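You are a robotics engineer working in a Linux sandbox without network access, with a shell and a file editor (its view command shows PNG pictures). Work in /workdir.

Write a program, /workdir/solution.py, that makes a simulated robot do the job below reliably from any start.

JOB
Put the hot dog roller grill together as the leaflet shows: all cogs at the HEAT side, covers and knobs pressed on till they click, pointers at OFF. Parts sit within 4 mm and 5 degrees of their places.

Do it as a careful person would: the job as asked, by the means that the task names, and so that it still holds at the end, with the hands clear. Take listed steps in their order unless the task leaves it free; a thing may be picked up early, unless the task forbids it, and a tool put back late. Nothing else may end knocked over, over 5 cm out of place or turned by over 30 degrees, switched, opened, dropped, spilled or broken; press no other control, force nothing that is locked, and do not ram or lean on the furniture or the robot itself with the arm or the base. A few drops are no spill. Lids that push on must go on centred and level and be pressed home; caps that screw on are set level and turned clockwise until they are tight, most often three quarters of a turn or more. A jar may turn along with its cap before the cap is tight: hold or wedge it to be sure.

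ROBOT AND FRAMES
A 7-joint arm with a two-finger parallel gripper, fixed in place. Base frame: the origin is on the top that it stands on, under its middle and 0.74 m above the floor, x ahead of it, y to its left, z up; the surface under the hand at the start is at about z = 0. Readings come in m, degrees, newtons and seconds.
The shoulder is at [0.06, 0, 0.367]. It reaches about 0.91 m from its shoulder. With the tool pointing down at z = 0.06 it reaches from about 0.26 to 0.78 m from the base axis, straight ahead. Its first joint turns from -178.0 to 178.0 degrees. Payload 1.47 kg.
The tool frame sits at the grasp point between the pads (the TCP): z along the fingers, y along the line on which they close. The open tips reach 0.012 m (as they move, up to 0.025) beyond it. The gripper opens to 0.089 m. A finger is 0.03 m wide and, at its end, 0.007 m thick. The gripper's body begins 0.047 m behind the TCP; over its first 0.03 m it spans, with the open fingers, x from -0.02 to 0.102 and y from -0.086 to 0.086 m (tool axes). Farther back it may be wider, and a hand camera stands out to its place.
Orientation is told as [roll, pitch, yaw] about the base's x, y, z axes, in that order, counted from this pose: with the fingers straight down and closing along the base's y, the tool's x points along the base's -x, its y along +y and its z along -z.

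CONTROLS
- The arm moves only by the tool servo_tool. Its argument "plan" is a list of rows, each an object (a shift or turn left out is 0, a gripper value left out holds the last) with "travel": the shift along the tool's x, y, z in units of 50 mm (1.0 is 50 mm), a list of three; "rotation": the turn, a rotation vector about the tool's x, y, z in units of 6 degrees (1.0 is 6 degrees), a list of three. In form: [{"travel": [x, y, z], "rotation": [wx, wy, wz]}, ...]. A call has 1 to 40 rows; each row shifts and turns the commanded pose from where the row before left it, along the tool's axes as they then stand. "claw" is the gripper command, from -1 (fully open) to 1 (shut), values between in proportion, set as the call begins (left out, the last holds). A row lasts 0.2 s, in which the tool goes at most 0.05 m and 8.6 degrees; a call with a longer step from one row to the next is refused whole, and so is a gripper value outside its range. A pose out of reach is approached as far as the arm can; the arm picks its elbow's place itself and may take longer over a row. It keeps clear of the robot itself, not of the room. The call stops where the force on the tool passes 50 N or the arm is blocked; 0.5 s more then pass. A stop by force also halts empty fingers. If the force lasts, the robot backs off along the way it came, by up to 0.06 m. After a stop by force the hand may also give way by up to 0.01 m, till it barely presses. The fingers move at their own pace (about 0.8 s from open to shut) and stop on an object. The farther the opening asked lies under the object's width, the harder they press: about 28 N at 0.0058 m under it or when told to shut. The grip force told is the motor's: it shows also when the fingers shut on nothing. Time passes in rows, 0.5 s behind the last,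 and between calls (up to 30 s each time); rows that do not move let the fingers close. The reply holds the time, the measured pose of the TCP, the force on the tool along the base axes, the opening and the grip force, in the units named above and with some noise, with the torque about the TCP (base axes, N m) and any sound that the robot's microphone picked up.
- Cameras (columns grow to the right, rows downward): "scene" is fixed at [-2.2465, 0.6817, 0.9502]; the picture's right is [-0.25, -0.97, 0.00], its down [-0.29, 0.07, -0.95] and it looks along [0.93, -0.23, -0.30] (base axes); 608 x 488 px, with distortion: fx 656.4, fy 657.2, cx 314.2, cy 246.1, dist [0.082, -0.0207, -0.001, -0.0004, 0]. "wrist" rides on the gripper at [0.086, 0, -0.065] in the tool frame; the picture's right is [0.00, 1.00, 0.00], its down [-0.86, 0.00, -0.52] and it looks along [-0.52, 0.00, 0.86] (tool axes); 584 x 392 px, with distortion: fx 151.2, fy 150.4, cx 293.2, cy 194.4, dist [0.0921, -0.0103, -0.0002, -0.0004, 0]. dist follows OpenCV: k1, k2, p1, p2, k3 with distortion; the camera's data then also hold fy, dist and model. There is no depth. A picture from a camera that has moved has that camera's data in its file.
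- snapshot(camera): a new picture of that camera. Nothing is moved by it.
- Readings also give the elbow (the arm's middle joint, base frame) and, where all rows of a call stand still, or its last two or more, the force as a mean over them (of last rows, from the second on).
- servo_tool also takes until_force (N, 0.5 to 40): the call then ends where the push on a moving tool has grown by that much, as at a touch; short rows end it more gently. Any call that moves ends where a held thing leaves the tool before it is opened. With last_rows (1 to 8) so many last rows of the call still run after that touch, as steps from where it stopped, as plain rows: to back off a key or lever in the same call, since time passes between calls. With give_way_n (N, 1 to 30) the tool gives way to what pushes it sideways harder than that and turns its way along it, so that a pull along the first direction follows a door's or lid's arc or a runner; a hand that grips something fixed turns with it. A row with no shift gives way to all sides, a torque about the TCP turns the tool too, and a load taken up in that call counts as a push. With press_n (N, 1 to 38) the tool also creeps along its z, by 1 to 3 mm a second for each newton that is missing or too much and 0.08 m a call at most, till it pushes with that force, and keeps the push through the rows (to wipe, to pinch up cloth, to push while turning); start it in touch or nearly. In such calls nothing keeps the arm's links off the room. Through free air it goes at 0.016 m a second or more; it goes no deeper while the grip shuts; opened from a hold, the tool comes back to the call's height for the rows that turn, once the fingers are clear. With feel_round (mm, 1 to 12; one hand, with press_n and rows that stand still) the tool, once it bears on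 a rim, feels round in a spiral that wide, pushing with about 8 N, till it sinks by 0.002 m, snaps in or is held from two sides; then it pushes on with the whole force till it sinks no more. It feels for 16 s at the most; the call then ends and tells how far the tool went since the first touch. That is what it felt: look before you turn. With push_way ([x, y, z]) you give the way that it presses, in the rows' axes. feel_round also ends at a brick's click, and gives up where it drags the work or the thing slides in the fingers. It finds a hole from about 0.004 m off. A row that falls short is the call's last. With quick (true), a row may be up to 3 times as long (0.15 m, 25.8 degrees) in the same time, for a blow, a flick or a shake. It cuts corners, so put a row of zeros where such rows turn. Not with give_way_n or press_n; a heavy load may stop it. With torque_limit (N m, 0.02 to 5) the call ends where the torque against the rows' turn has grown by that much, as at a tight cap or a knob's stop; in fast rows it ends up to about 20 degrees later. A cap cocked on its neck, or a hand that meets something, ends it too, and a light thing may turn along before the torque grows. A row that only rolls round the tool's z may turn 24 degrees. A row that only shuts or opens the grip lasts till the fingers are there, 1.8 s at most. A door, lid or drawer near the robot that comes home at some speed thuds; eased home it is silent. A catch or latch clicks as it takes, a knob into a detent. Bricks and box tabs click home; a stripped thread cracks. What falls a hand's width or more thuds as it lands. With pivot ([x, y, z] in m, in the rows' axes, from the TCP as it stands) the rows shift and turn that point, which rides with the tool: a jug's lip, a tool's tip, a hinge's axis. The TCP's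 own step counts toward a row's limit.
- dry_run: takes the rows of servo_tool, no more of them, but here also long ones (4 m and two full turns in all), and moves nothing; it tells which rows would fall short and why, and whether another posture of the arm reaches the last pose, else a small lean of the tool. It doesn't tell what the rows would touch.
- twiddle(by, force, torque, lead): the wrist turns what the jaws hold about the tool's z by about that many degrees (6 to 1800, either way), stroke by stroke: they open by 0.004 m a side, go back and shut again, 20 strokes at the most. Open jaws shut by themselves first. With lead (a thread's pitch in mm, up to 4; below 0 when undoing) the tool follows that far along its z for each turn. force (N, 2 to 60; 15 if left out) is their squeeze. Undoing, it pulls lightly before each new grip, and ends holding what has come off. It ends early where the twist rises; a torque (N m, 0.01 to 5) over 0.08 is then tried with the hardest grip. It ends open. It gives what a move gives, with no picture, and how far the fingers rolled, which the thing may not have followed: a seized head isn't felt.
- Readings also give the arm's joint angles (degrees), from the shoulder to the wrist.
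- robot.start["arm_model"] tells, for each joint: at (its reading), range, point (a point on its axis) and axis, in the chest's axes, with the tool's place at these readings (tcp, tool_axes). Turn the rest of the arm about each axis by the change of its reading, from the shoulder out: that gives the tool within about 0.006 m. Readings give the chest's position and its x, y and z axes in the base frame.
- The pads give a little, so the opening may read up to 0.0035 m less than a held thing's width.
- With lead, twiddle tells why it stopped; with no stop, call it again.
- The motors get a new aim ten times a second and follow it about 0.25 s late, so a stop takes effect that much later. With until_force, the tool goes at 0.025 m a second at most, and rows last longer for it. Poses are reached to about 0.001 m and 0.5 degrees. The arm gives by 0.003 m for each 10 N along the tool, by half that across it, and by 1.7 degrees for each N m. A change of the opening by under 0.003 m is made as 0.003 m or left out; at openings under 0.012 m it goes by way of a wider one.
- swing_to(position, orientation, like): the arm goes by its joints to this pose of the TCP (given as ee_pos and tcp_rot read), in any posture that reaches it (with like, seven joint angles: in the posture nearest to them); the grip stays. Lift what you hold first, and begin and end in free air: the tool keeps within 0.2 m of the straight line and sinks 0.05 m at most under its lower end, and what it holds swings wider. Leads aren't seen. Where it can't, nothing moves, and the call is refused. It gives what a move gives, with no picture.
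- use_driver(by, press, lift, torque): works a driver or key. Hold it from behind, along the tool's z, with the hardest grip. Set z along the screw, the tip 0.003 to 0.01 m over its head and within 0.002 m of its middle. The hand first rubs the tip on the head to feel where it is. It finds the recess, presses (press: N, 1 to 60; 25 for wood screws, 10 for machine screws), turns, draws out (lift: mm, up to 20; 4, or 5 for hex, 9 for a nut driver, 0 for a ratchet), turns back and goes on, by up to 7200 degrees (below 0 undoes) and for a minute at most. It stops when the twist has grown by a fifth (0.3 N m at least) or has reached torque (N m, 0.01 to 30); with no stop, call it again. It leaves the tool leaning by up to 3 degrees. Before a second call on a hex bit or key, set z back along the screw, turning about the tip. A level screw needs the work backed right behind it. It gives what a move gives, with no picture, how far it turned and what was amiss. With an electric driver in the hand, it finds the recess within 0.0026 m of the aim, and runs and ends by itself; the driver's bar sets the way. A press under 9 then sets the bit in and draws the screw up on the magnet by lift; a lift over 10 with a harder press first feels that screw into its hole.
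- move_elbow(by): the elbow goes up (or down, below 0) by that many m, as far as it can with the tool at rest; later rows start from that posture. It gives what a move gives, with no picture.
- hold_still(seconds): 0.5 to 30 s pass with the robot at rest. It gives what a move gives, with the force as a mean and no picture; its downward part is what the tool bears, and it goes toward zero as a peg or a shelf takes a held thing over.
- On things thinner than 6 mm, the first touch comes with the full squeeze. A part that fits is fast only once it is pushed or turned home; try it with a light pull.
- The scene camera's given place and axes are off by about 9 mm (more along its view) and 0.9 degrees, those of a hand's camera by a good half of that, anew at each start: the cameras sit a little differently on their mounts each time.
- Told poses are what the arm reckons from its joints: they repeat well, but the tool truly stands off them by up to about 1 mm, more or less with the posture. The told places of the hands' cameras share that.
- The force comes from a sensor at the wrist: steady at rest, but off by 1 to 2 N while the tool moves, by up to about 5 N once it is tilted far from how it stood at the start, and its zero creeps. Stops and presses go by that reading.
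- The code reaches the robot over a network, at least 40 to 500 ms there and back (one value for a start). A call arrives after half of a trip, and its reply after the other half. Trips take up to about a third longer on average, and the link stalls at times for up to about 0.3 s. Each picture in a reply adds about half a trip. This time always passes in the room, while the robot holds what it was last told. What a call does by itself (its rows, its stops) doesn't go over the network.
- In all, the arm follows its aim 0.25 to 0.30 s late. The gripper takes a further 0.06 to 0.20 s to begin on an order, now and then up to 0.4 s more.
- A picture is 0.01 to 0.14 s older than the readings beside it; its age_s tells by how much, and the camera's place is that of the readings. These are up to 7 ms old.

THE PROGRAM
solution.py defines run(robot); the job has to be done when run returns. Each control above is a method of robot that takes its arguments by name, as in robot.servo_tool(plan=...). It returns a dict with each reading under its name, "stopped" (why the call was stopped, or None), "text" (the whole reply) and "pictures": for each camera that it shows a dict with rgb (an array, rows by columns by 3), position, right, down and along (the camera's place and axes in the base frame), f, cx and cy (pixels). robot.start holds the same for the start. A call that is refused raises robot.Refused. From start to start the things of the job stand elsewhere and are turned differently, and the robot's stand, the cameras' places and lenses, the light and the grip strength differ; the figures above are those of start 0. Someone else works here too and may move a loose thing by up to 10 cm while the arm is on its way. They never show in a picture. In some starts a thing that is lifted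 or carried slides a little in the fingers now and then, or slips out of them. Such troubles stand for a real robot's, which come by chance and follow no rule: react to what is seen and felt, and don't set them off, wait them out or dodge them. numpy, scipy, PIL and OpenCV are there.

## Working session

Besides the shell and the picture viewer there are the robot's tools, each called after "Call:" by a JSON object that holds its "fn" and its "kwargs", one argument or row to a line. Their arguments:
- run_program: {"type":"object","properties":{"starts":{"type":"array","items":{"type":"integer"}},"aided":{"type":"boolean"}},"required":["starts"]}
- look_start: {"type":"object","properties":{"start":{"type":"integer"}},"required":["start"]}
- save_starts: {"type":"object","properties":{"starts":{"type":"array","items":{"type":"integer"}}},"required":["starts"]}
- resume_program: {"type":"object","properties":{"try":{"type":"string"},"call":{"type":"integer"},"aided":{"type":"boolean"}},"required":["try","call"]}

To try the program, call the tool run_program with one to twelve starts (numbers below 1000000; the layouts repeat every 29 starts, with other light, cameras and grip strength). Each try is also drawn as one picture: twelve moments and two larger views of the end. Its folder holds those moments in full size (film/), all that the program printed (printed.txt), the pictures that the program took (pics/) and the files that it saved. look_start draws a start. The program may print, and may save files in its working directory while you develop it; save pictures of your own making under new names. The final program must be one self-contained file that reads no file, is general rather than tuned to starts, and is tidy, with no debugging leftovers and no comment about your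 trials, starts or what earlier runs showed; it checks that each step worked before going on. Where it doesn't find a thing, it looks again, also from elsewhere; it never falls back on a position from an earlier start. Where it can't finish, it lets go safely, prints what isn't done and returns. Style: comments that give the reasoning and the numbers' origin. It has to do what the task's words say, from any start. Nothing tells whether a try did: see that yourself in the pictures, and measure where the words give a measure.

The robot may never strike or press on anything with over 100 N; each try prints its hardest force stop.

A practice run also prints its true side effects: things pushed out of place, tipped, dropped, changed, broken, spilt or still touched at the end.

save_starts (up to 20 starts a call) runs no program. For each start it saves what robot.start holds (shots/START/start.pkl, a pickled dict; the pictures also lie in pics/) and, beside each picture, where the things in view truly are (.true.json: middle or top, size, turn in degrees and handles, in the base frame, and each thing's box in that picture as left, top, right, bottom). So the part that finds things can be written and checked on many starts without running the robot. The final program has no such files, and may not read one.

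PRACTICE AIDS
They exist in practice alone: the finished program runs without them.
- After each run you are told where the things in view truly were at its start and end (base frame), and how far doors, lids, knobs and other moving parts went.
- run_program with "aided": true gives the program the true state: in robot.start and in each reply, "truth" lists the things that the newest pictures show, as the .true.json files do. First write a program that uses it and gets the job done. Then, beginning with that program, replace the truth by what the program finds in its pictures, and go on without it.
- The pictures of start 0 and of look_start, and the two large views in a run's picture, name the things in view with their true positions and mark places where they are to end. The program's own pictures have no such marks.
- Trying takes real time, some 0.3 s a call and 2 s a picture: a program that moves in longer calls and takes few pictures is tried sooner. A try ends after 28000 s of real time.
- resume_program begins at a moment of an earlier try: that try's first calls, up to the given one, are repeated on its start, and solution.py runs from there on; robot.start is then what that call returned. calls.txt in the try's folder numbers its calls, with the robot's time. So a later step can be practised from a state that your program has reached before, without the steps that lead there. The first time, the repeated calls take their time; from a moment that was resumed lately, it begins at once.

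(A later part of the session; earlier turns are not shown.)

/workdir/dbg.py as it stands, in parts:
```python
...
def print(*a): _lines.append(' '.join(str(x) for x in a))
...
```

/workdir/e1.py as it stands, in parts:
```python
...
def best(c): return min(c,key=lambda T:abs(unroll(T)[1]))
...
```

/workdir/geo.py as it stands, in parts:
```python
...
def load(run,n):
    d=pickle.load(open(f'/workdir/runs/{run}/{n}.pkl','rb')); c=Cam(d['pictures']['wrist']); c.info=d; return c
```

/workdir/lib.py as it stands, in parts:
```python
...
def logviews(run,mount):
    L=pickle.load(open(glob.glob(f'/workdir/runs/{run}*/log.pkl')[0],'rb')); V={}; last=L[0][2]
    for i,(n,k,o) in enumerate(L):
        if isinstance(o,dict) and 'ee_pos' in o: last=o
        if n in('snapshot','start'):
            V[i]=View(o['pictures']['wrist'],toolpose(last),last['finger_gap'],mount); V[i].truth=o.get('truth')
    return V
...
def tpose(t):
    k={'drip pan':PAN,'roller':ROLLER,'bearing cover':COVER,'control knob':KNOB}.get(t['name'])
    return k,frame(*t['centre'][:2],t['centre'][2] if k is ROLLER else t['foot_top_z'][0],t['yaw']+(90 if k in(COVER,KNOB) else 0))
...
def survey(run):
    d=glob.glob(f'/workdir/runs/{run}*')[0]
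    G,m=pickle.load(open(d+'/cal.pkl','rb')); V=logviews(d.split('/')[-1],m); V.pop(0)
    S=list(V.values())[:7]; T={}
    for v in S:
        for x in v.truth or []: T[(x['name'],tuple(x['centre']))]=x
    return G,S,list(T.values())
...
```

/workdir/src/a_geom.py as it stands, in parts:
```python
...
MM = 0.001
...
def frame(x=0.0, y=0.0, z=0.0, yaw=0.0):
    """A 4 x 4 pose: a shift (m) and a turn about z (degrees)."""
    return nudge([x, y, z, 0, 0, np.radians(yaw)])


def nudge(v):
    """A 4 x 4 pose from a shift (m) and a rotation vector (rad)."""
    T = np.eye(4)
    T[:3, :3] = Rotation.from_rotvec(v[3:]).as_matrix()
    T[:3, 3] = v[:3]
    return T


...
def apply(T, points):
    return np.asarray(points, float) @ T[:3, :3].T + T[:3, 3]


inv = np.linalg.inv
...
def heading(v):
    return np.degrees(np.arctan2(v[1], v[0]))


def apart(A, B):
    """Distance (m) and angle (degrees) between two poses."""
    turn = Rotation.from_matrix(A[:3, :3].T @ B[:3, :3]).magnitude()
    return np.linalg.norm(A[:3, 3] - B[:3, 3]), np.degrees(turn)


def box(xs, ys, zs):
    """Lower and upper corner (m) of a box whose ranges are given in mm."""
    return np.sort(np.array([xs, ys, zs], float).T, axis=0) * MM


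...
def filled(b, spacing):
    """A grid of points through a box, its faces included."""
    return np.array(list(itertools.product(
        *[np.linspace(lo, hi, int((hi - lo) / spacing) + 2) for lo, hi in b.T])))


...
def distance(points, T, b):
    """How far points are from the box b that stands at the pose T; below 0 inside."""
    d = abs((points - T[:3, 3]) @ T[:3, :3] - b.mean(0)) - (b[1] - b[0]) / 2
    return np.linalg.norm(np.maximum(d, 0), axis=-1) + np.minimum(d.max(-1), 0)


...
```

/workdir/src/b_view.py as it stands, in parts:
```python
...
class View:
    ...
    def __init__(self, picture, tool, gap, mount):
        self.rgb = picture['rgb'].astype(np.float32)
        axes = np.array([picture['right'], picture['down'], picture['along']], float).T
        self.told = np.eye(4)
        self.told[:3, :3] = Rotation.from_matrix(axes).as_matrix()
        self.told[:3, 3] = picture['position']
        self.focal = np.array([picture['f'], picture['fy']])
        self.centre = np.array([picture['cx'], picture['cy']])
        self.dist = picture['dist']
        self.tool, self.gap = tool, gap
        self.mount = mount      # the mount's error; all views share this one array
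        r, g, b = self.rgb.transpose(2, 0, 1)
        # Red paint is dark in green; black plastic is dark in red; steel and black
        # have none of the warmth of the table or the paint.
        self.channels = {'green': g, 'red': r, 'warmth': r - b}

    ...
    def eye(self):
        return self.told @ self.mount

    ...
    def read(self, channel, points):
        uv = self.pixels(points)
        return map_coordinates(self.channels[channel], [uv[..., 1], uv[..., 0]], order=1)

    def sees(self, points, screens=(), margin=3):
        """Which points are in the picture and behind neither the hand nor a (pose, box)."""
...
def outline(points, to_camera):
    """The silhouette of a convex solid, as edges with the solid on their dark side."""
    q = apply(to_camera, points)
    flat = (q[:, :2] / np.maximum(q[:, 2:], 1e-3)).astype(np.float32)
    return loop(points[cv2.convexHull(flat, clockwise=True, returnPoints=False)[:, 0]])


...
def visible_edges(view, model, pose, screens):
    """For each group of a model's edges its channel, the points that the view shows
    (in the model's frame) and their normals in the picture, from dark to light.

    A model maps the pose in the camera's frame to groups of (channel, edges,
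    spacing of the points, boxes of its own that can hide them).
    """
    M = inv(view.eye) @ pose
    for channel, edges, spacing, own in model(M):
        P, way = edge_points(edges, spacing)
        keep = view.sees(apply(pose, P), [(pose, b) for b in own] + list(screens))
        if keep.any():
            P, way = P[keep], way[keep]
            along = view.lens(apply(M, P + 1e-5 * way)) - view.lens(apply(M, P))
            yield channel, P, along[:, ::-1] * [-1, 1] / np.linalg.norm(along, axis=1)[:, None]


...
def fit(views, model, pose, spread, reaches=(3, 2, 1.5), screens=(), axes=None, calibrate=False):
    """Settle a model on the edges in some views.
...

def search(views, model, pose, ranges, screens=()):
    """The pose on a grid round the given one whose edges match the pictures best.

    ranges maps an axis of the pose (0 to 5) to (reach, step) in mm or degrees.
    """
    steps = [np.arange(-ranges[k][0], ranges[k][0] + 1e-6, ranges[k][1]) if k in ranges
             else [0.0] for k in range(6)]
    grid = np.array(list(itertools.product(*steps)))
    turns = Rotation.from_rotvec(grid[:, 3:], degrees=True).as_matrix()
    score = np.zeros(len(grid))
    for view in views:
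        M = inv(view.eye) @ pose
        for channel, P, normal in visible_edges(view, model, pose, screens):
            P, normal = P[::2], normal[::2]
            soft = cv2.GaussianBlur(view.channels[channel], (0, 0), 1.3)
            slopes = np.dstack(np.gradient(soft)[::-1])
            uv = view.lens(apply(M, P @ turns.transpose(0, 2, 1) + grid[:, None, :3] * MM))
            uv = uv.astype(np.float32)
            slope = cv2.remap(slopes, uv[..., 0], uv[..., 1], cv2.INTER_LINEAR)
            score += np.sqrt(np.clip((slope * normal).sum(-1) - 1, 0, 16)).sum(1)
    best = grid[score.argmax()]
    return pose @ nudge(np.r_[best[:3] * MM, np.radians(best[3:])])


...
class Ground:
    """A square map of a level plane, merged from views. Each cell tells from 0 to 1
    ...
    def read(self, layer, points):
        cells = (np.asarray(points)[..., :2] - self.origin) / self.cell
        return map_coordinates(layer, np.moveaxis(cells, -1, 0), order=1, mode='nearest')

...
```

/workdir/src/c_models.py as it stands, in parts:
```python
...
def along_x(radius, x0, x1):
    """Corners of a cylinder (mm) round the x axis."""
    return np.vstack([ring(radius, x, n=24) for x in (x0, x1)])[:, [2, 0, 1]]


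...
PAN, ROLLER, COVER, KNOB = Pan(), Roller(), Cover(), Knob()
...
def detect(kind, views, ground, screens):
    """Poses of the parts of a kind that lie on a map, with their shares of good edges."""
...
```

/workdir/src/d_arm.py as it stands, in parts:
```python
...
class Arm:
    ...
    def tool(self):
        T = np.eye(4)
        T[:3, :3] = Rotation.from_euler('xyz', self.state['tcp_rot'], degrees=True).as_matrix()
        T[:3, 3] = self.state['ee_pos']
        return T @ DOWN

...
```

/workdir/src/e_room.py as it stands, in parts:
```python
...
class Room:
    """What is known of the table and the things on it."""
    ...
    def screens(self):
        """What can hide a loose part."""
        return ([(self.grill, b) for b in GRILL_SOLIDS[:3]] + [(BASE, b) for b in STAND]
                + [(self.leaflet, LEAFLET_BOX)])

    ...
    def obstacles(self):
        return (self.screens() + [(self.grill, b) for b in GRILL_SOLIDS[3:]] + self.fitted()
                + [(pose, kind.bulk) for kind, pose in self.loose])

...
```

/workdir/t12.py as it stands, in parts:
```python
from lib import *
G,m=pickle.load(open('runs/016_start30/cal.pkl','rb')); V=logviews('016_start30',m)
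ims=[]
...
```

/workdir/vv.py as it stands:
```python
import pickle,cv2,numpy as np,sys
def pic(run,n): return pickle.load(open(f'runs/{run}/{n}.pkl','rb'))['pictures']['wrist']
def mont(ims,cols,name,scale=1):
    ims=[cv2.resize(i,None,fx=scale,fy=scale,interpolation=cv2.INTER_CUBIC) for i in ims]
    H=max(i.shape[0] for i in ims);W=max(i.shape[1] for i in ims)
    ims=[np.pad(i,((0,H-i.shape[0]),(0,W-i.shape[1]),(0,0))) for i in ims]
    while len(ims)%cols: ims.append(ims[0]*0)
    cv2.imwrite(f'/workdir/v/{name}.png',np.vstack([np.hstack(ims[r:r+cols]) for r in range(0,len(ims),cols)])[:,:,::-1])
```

View /workdir/v/r1.png

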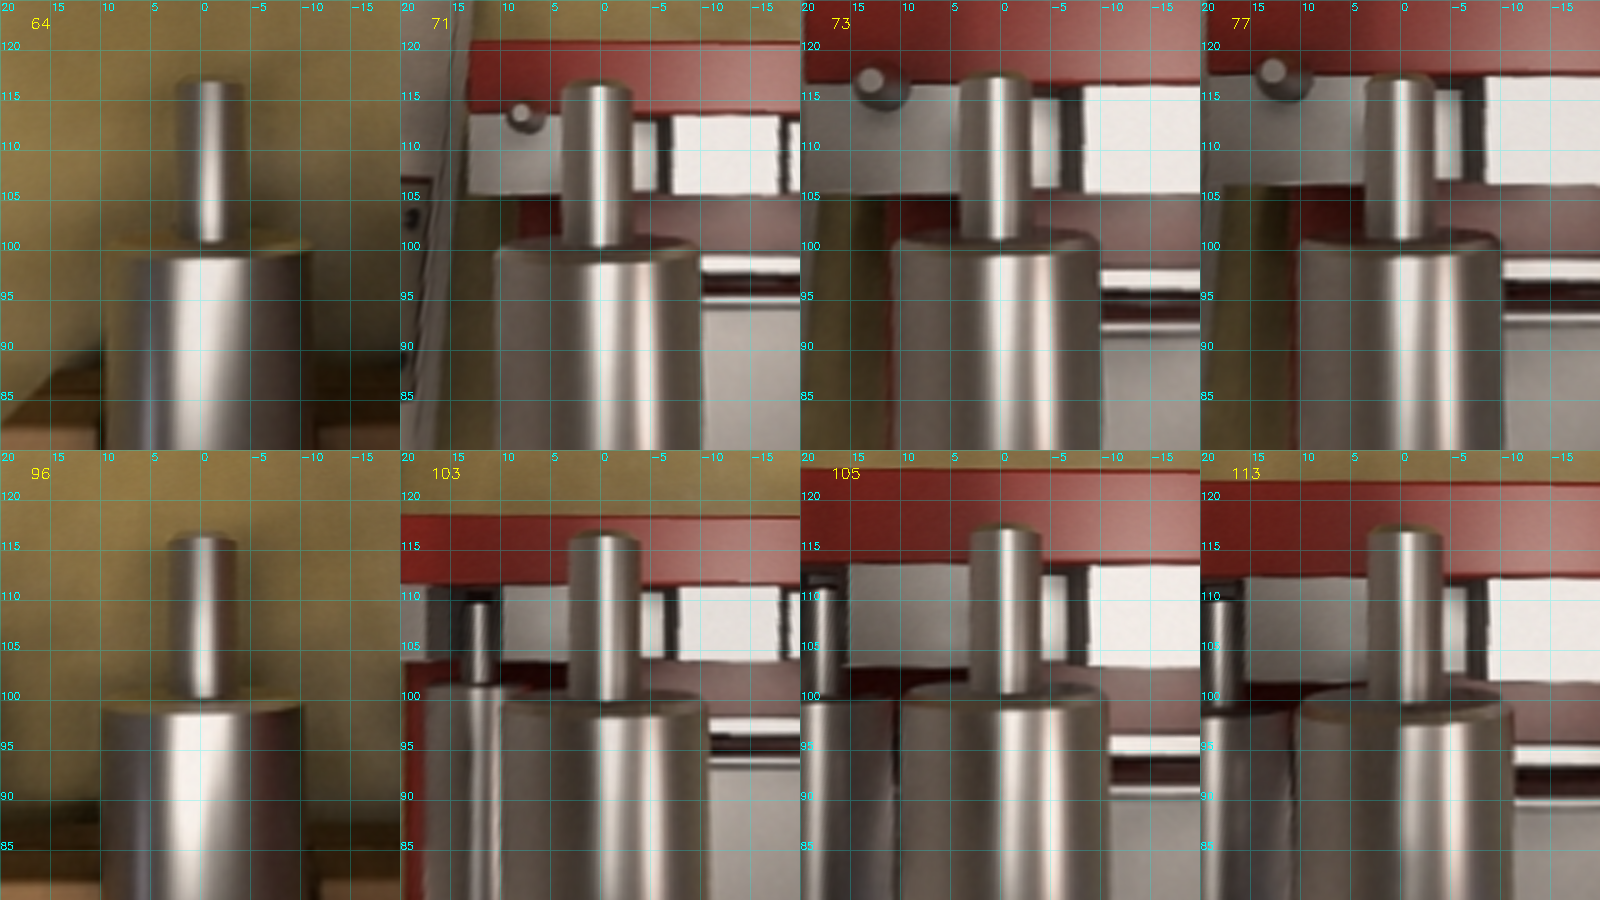

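```bash
cd /workdir && cp -r src src_v1 && cat t9.py && python3 - <<'E'
import re
p='src/b_view.py'; s=open(p).read()
s=s.replace('''        # Red paint is dark in green; black plastic is dark in red; steel and black
        # have none of the warmth of the table or the paint.
        self.channels = {'green': g, 'red': r, 'warmth': r - b}''','''        # Red paint is dark in green; black plastic is dark in red; steel has none of the
        # warmth of the table or the paint, nor their tint, which also holds in shade.
        self.channels = {'green': g, 'red': r, 'warmth': r - b,
                         'tint': 250 * np.log((r + g + 16) / (2 * b + 16))}''')
s=s.replace('''def search(views, model, pose, ranges, screens=()):
    """The pose on a grid round the given one whose edges match the pictures best.

    ranges maps an axis of the pose (0 to 5) to (reach, step) in mm or degrees.
    """
''','''def search(views, model, pose, ranges, screens=(), axes=None):
    """The pose on a grid round the given one whose edges match the pictures best.

    ranges maps an axis (0 to 5) of the pose, or of the frame axes, to (reach, step)
    in mm or degrees.
    """
    axes = pose if axes is None else axes
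''')
s=s.replace('''        M = inv(view.eye) @ pose
        for channel, P, normal in visible_edges(view, model, pose, screens):
            P, normal = P[::2], normal[::2]
''','''        M = inv(view.eye) @ axes
        for channel, P, normal in visible_edges(view, model, pose, screens):
            P, normal = apply(inv(axes) @ pose, P[::2]), normal[::2]
''')
s=s.replace('''    return pose @ nudge(np.r_[best[:3] * MM, np.radians(best[3:])])''','''    return axes @ nudge(np.r_[best[:3] * MM, np.radians(best[3:])]) @ inv(axes) @ pose''')
open(p,'w').write(s)
E
python3 t9.py 015_start30 015_start35 015_start41 015_start53 | grep -i -E "roller|^0"
```

```text
from lib import *
import time
ims=[]
for run in sys.argv[1:]:
    G,S,T=survey(run); t0=time.time()
    G2,sh=fit(S,grill_edges,G,(5,5,0,0,0,2),(3,2,1.5),calibrate=True); m=S[0].mount
    print(run,round(sh,2),(G2[:2,3]-G[:2,3])*1000,m[:3,3].round(4)*1000,Rotation.from_matrix(m[:3,:3]).as_rotvec(degrees=True).round(2))
    room=Room(S,G2); room.take_stock(S); g=room.ground
    t=[t for t in T if t['name']=='grill leaflet'][0]; L=inv(frame(*t['centre'][:2],0,t['yaw']))@room.leaflet@inv(LEAFLET_FACE)
    print(' leaflet err',(L[:2,3]*1000).round(),round(heading(L[:,0]),1),'time',round(time.time()-t0,1))
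    TP=[tpose(x) for x in T]
    for k,p in room.loose:
        q=min([q for kk,q in TP if kk is k],key=lambda q:apart(p,q)[0])
        print('  ',k.name,((inv(q)@p)[:3,3]*1000).round(1),round(heading((inv(q)@p)[:,0]),1))
    a=gmap(g).copy()
    for k,p in room.loose: overlay(a,g,apply(p,corners(k.bulk)[[0,2,6,4]]),(0,255,0))
    ims+= [a]
mont(ims,4,'a',1)
015_start30 0.88 [ 0.12669608 -0.09500532] [ 5.7 -1.6  0.7] [-0.3   0.32 -0.35]
    stock roller [0.271 0.093 0.025] -14 0.8 0.0
    stock roller [0.282 0.138 0.025] 166 0.76 0.0
    stock roller [0.292 0.185 0.024] -14 0.75 0.0
    stock roller [0.26  0.047 0.025] -14 0.7 0.0
    stock roller [0.249 0.001 0.024] 167 0.69 0.0
   roller [0.6 0.4 0.5] 0.4
   roller [-0.7 -0.   1.1] 0.5
   roller [ 0.2 -0.2  0. ] 0.2
   roller [ 0.8 -0.6  0.6] 0.3
   roller [-0.7 -0.3 -0. ] 0.5
015_start35 0.94 [ 0.05603948 -0.51311475] [-2.9 -3.3 -8.4] [ 0.05  0.31 -0.41]
    stock roller [0.301 0.219 0.022] -178 0.8 0.0
    stock roller [0.294 0.408 0.022] 2 0.72 0.0
    stock roller [0.298 0.314 0.023] 2 0.67 0.0
    stock roller [0.299 0.267 0.023] 2 0.65 0.0
    stock roller [0.296 0.36  0.023] -178 0.63 0.0
    stock roller [-0.093 -0.31   0.021] -90 0.44 0.0
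    stock roller [ 0.212 -0.256  0.027] -102 0.33 0.13
    stock roller [ 0.492 -0.021  0.021] -86 0.3 0.28
   roller [ 0.9  0.5 -1.6] -0.0
   roller [ 0.1 -1.1 -1.7] -0.0
   roller [-0.2 -0.9 -1.3] 0.0
   roller [-0.6 -0.5 -1.3] 0.1
   roller [ 0.2  1.  -1.5] 0.1
   roller [412.9 515.4  -3.5] 87.9
015_start41 0.93 [-0.0097778  -0.04120265] [-0.7 -2.4  9.5] [-0.64  0.14 -0.08]
    stock roller [0.241 0.419 0.024] 8 0.71 0.0
    stock roller [0.229 0.511 0.024] 8 0.71 0.0
    stock roller [0.248 0.372 0.024] 8 0.7 0.0
    stock roller [0.233 0.464 0.024] -172 0.68 0.0
    stock roller [0.253 0.326 0.022] -172 0.67 0.0
    stock roller [ 0.043 -0.47   0.016] 179 0.44 0.0
    stock roller [-0.086 -0.326  0.026] 90 0.37 0.0
    stock roller [-0.096  0.395  0.016] -89 0.31 0.0
   roller [ 2.2 -0.5 -0.3] 0.1
   roller [ 2.4 -0.9  0.1] 0.0
   roller [ 2.2  0.1 -0.1] 0.2
   roller [-0.3 -0.4 -0.5] 0.2
   roller [-0.3 -0.6 -1.6] 0.0
   roller [318.6 758.5  -8. ] -9.0
015_start53 0.94 [ 0.04399858 -0.00262285] [1.2 3.5 4.1] [ 0.25 -0.15  0.01]
    stock roller [0.264 0.199 0.023] -126 0.67 0.0
    stock roller [0.225 0.227 0.023] 55 0.61 0.0
    stock roller [0.185 0.253 0.023] 54 0.59 0.0
   roller [ 0.7 -2.2 -0.7] -0.8
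   roller [-0.1  2.4 -0.7] -0.4
   roller [-2.1  3.3 -1. ] -0.7
```

```bash
cd /workdir && cat > t13.py <<'E'
from lib import *
D=[]
for run in ('015_start30','015_start35','015_start41','015_start53'):
    G,S,T=survey(run); room=Room(S,G); D.append((S,room,[tpose(x) for x in T]))
G,m=pickle.load(open('runs/016_start30/cal.pkl','rb')); V=logviews('016_start30',m)
def model(ch,rb,ra,xe=99,xa=117):
    barrel=along_x(rb,-90,xe); axles=[along_x(ra,100,xa),along_x(ra,-xa,-101)]; s=ROLLER
    def edges(M):
        groups=[(ch,outline(barrel,M),3*MM,[s.cog_box]),('red',outline(s.cog,M),1.5*MM,[s.barrel_box])]
        roots=[box((-103,102),(-11,11),(-11,11))]
        return groups+[(ch,outline(a,M),1.5*MM,roots) for a in axles]
    return edges
for args in [('warmth',11.5,4,100,118.6),('tint',11.5,4),('tint',10.5,3.4),('tint',10,3.2),('tint',9.5,3)]:
    ROLLER.edges=model(*args); print(args)
    for S,room,TP in D:
        sc=room.screens(); g=Ground(S,room.hue,(0.25,0),0.9,0.022,screens=sc); g.seen&=room.off_table<0.005
        good=[];bad=[]
        for p,sh in detect(ROLLER,S,g,sc):
            q=min([q for kk,q in TP if kk is ROLLER],key=lambda q:apart(p,q)[0]); d=inv(q)@p
            if apart(p,q)[0]<0.02 and abs(heading(d[:,0]))<20: good.append(np.r_[d[:3,3]*1000,heading(d[:,0]),sh])
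            else: bad.append(round(sh,2))
        good=np.array(good); print('  ',len(good),'mean',good.mean(0).round(2),'max',abs(good[:,:4]).max(0).round(1),'minshare',good[:,4].min().round(2),'bad',bad[:3])
    for ids in ((57,),(60,57),(89,),(92,89)):
        v=V[ids[0]]; t=min((t for t in v.truth if t['name']=='roller'),key=lambda t:np.hypot(*(np.array(t['centre'][:2])-v.tool[:2,3])))
        k,q=tpose(t); vs=[V[i] for i in ids]
        p=search(vs,k.edges,q@frame(0.003,0.002,0,1),{0:(15,2.5),1:(8,2),5:(4,2)}); p,sh=fit(vs,k.edges,p,(5,5,0,0,0,5)); d=inv(q)@p
        print('    close',(d[:3,3]*1000).round(1),round(heading(d[:,0]),1),round(sh,2),end='')
    print()
E
python3 t13.py
```

```text
('warmth', 11.5, 4, 100, 118.6)
   5 mean [ 1.14  0.18  0.09 -0.05  0.73] max [2.7 2.5 0.5 0.2] minshare 0.68 bad [np.float64(0.35), np.float64(0.29), np.float64(0.27)]
   5 mean [ 0.51  0.   -2.4  -0.55  0.66] max [2.5 0.6 2.9 0.6] minshare 0.57 bad [np.float64(0.75), np.float64(0.43), np.float64(0.41)]
   5 mean [ 1.46 -0.62 -0.74 -0.05  0.63] max [3.3 1.8 1.9 0.3] minshare 0.57 bad [np.float64(0.6), np.float64(0.45), np.float64(0.42)]
   3 mean [-0.76  1.13 -0.17 -0.65  0.62] max [2.7 3.2 0.4 0.8] minshare 0.6 bad [np.float64(0.53), np.float64(0.44), np.float64(0.29)]
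    close [ 1.6 -2.7 -0. ] -0.6 0.54    close [ 1.5 -2.8 -0. ] -0.5 0.52    close [-0.4  0.1 -0. ] 0.0 0.54    close [-0.6  0.  -0. ] 0.1 0.47
('tint', 11.5, 4)
   3 mean [ 1.23  0.28 -1.14 -0.18  0.48] max [2.1 3.7 2.4 0.6] minshare 0.47 bad [np.float64(0.63), np.float64(0.56), np.float64(0.34)]
   5 mean [-0.12 -0.33 -3.06 -0.8   0.59] max [1.9 4.  5.3 1.8] minshare 0.44 bad [np.float64(0.75), np.float64(0.74), np.float64(0.7)]
   5 mean [ 1.5  -0.4  -0.08  0.04  0.56] max [3.5 3.3 1.9 1.5] minshare 0.47 bad [np.float64(0.77), np.float64(0.6), np.float64(0.58)]
   3 mean [-0.65  1.4   0.99 -0.78  0.65] max [2.6 3.4 1.8 0.9] minshare 0.58 bad [np.float64(0.75), np.float64(0.61), np.float64(0.33)]
    close [ 0.9 -0.3 -0. ] 0.9 0.66    close [ 0.9 -0.3 -0. ] 1.0 0.62    close [ 0.6  1.  -0. ] 0.8 0.52    close [ 0.4  0.6 -0. ] 0.9 0.53
('tint', 10.5, 3.4)
   4 mean [ 1.42  0.75 -0.31 -0.23  0.56] max [2.1 4.1 1.3 0.9] minshare 0.46 bad [np.float64(0.56), np.float64(0.3), np.float64(0.28)]
   5 mean [ 0.01  0.32 -1.99 -0.49  0.62] max [2.1 2.3 4.  1.3] minshare 0.43 bad [np.float64(0.74), np.float64(0.69), np.float64(0.65)]
   5 mean [ 1.59 -0.2   0.85  0.11  0.57] max [3.3 2.4 2.8 1.2] minshare 0.54 bad [np.float64(0.76), np.float64(0.62), np.float64(0.61)]
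   3 mean [-0.64  1.55  1.12 -0.99  0.7 ] max [2.2 4.  1.8 1.2] minshare 0.67 bad [np.float64(0.7), np.float64(0.61), np.float64(0.32)]
    close [ 1.  -1.4 -0. ] 0.2 0.74    close [ 1.  -1.7 -0. ] 0.2 0.72    close [ 0.6  0.2 -0. ] 0.3 0.62    close [ 0.6  0.6 -0. ] 0.6 0.58
('tint', 10, 3.2)
   5 mean [ 1.33  0.08  0.17 -0.23  0.6 ] max [2.2 4.  0.8 0.9] minshare 0.53 bad [np.float64(0.68), np.float64(0.29), np.float64(0.28)]
   5 mean [ 0.24  0.25 -1.83 -0.47  0.65] max [2.  1.6 3.3 0.9] minshare 0.56 bad [np.float64(0.7), np.float64(0.67), np.float64(0.59)]
   5 mean [ 1.65 -0.28  1.28  0.08  0.6 ] max [3.4 1.6 2.1 0.6] minshare 0.55 bad [np.float64(0.72), np.float64(0.62), np.float64(0.58)]
   3 mean [-0.59  1.41  1.58 -1.06  0.72] max [2.1 4.1 2.7 1.3] minshare 0.7 bad [np.float64(0.61), np.float64(0.55), np.float64(0.32)]
    close [ 1.  -1.6 -0. ] 0.1 0.83    close [ 1.  -1.9 -0. ] 0.0 0.75    close [ 0.6 -0.  -0. ] 0.0 0.67    close [ 0.4  0.3 -0. ] 0.2 0.51
('tint', 9.5, 3)
   5 mean [ 1.2   0.25  0.87 -0.15  0.64] max [2.3 3.4 2.2 0.7] minshare 0.57 bad [np.float64(0.67), np.float64(0.28), np.float64(0.24)]
   5 mean [ 0.46  0.12 -0.96 -0.64  0.68] max [2.3 1.4 2.7 0.9] minshare 0.62 bad [np.float64(0.69), np.float64(0.67), np.float64(0.57)]
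   5 mean [ 1.71 -0.35  1.68 -0.05  0.65] max [3.4 1.2 2.4 0.4] minshare 0.56 bad [np.float64(0.69), np.float64(0.62), np.float64(0.55)]
   3 mean [-0.32  1.17  2.38 -1.    0.72] max [1.5 3.8 3.8 1.2] minshare 0.71 bad [np.float64(0.63), np.float64(0.57), np.float64(0.53)]
    close [ 1.  -1.6 -0. ] 0.1 0.79    close [ 1.  -1.6 -0. ] 0.2 0.74    close [ 0.7  0.1 -0. ] 0.1 0.68    close [ 0.6  0.3 -0. ] 0.0 0.52
```

```bash
cd /workdir && python3 - <<'E'
s=open('t13.py').read()
s=s[:s.index('for args in')]+'''
def shine(vs,p,sc):
    out=[]
    for x in (-96,94):
        P=apply(p,np.array([(x+dx,11.5*np.sin(a),11.5*np.cos(a)) for dx in (-2,0,2) for a in np.radians(np.arange(-40,41,10))])*MM)
        b=[v.read('red',P).mean() for v in vs if v.sees(P,sc).all()]
        out.append(round(np.mean(b)) if b else -1)
    return out
for args in [('warmth',11.5,4,100,118.6),('tint',10,3.2)]:
    ROLLER.edges=model(*args); print(args)
    for S,room,TP in D:
        sc=room.screens(); g=Ground(S,room.hue,(0.25,0),0.9,0.022,screens=sc); g.seen&=room.off_table<0.005
        for p,sh in detect(ROLLER,S,g,sc):
            q=min([q for kk,q in TP if kk is ROLLER],key=lambda q:apart(p,q)[0]); d=inv(q)@p
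            marks=apply(p,filled(ROLLER.bulk,0.01)); taken=np.mean(np.min([distance(marks,*o) for o in room.obstacles()],0)<0.004)
            near=sorted((v for v in S if v.sees(marks,sc).mean()>0.55),key=lambda v:np.linalg.norm(v.eye[:3,3]-p[:3,3]))[:3]
            o=p@frame(yaw=180); o,s2=fit(near,ROLLER.edges,search(near,ROLLER.edges,o,ROLLER.ranges,sc),(5,5,8,0,0,5),screens=sc)
            if sh>0.35 and taken<0.15: print('  ','good' if apart(p,q)[0]<0.02 and abs(heading(d[:,0]))<20 else 'BAD ',p[:2,3].round(2),round(sh,2),round(s2,2),shine(near,p,sc),end=';')
        print()
'''
open('t14.py','w').write(s)
E
python3 t14.py
```

```text
('warmth', 11.5, 4, 100, 118.6)
   good [0.27 0.09] 0.8 0.67 [40, 136];   good [0.28 0.14] 0.76 0.58 [45, 117];   good [0.3  0.19] 0.75 0.6 [48, 141];   good [0.26 0.05] 0.69 0.67 [33, 132];   good [0.25 0.  ] 0.68 0.43 [47, 73];   BAD  [ 0.11 -0.45] 0.35 0.32 [-1, 157];Traceback (most recent call last):
  File "/workdir/t14.py", line 29, in <module>
    o=p@frame(yaw=180); o,s2=fit(near,ROLLER.edges,search(near,ROLLER.edges,o,ROLLER.ranges,sc),(5,5,8,0,0,5),screens=sc)
                             ~~~^^^^^^^^^^^^^^^^^^^^^^^^^^^^^^^^^^^^^^^^^^^^^^^^^^^^^^^^^^^^^^^^^^^^^^^^^^^^^^^^^^^^^^^^^
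  File "/workdir/src/b_view.py", line 158, in fit
    m = np.vstack([measure(v, model, pose, reach, screens) for v in views])
    return _nx.concatenate(arrs, 0, dtype=dtype, casting=casting)
           ~~~~~~~~~~~~~~~^^^^^^^^^^^^^^^^^^^^^^^^^^^^^^^^^^^^^^^
ValueError: need at least one array to concatenate
```

```bash
cd /workdir && sed -i 's/^            o=p@frame(yaw=180)/            if not near: continue\n            o=p@frame(yaw=180)/' t14.py && python3 t14.py
```

```text
('warmth', 11.5, 4, 100, 118.6)
   good [0.27 0.09] 0.8 0.67 [40, 136];   good [0.28 0.14] 0.76 0.58 [45, 117];   good [0.3  0.19] 0.75 0.6 [48, 141];   good [0.26 0.05] 0.69 0.67 [33, 132];   good [0.25 0.  ] 0.68 0.43 [47, 73];   BAD  [ 0.11 -0.45] 0.35 0.32 [-1, 157];
   good [0.3  0.22] 0.74 0.63 [54, 143];   good [0.3  0.41] 0.7 0.52 [55, 168];   good [0.3  0.32] 0.67 0.43 [54, 141];   good [0.3  0.27] 0.64 0.48 [53, 139];   good [0.3  0.36] 0.57 0.48 [59, 151];   BAD  [ 0.45 -0.32] 0.43 0.3 [97, 48];   BAD  [ 0.32 -0.25] 0.41 0.43 [45, 49];
   good [0.25 0.33] 0.67 0.57 [59, 157];   good [0.23 0.51] 0.66 0.51 [72, 170];   good [0.24 0.42] 0.65 0.47 [62, 158];   good [0.25 0.37] 0.62 0.49 [59, 153];   good [0.23 0.46] 0.57 0.46 [65, 165];   BAD  [ 0.37 -0.14] 0.45 0.42 [47, 34];   BAD  [ 0.27 -0.11] 0.42 0.35 [133, -1];   BAD  [-0.1  -0.32] 0.36 0.36 [113, 124];
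   good [0.26 0.2 ] 0.67 0.48 [44, 116];   good [0.22 0.23] 0.6 0.48 [52, 121];   good [0.18 0.25] 0.6 0.39 [23, 147];   BAD  [ 0.66 -0.15] 0.44 0.42 [67, 46];
('tint', 10, 3.2)
   good [0.27 0.09] 0.69 0.56 [41, 136];   good [0.28 0.14] 0.63 0.51 [47, 130];   good [0.29 0.19] 0.59 0.52 [48, 142];   good [0.25 0.  ] 0.55 0.47 [-1, 67];   good [0.26 0.05] 0.53 0.48 [34, 134];
   good [0.3  0.22] 0.7 0.59 [54, 148];   good [0.3  0.41] 0.7 0.56 [54, 168];   good [0.3  0.32] 0.65 0.43 [55, 124];   good [0.3  0.27] 0.64 0.53 [54, 133];   BAD  [ 0.45 -0.32] 0.59 0.49 [96, 49];   BAD  [ 0.32 -0.25] 0.57 0.51 [49, 41];   good [0.3  0.36] 0.56 0.52 [64, 158];
   BAD  [ 0.37 -0.14] 0.72 0.7 [33, 42];   good [0.25 0.37] 0.67 0.57 [63, 141];   good [0.24 0.42] 0.61 0.49 [65, 136];   good [0.23 0.46] 0.61 0.46 [66, 174];   good [0.25 0.33] 0.58 0.47 [62, 158];   good [0.23 0.51] 0.55 0.42 [75, 171];   BAD  [ 0.27 -0.11] 0.49 0.44 [134, -1];   BAD  [-0.09  0.39] 0.41 0.42 [21, 124];   BAD  [-0.1  -0.29] 0.37 0.38 [114, 121];
   good [0.18 0.25] 0.75 0.66 [20, 142];   good [0.26 0.2 ] 0.71 0.56 [44, 112];   good [0.22 0.23] 0.7 0.61 [47, 120];   BAD  [ 0.66 -0.15] 0.55 0.56 [39, 54];
```

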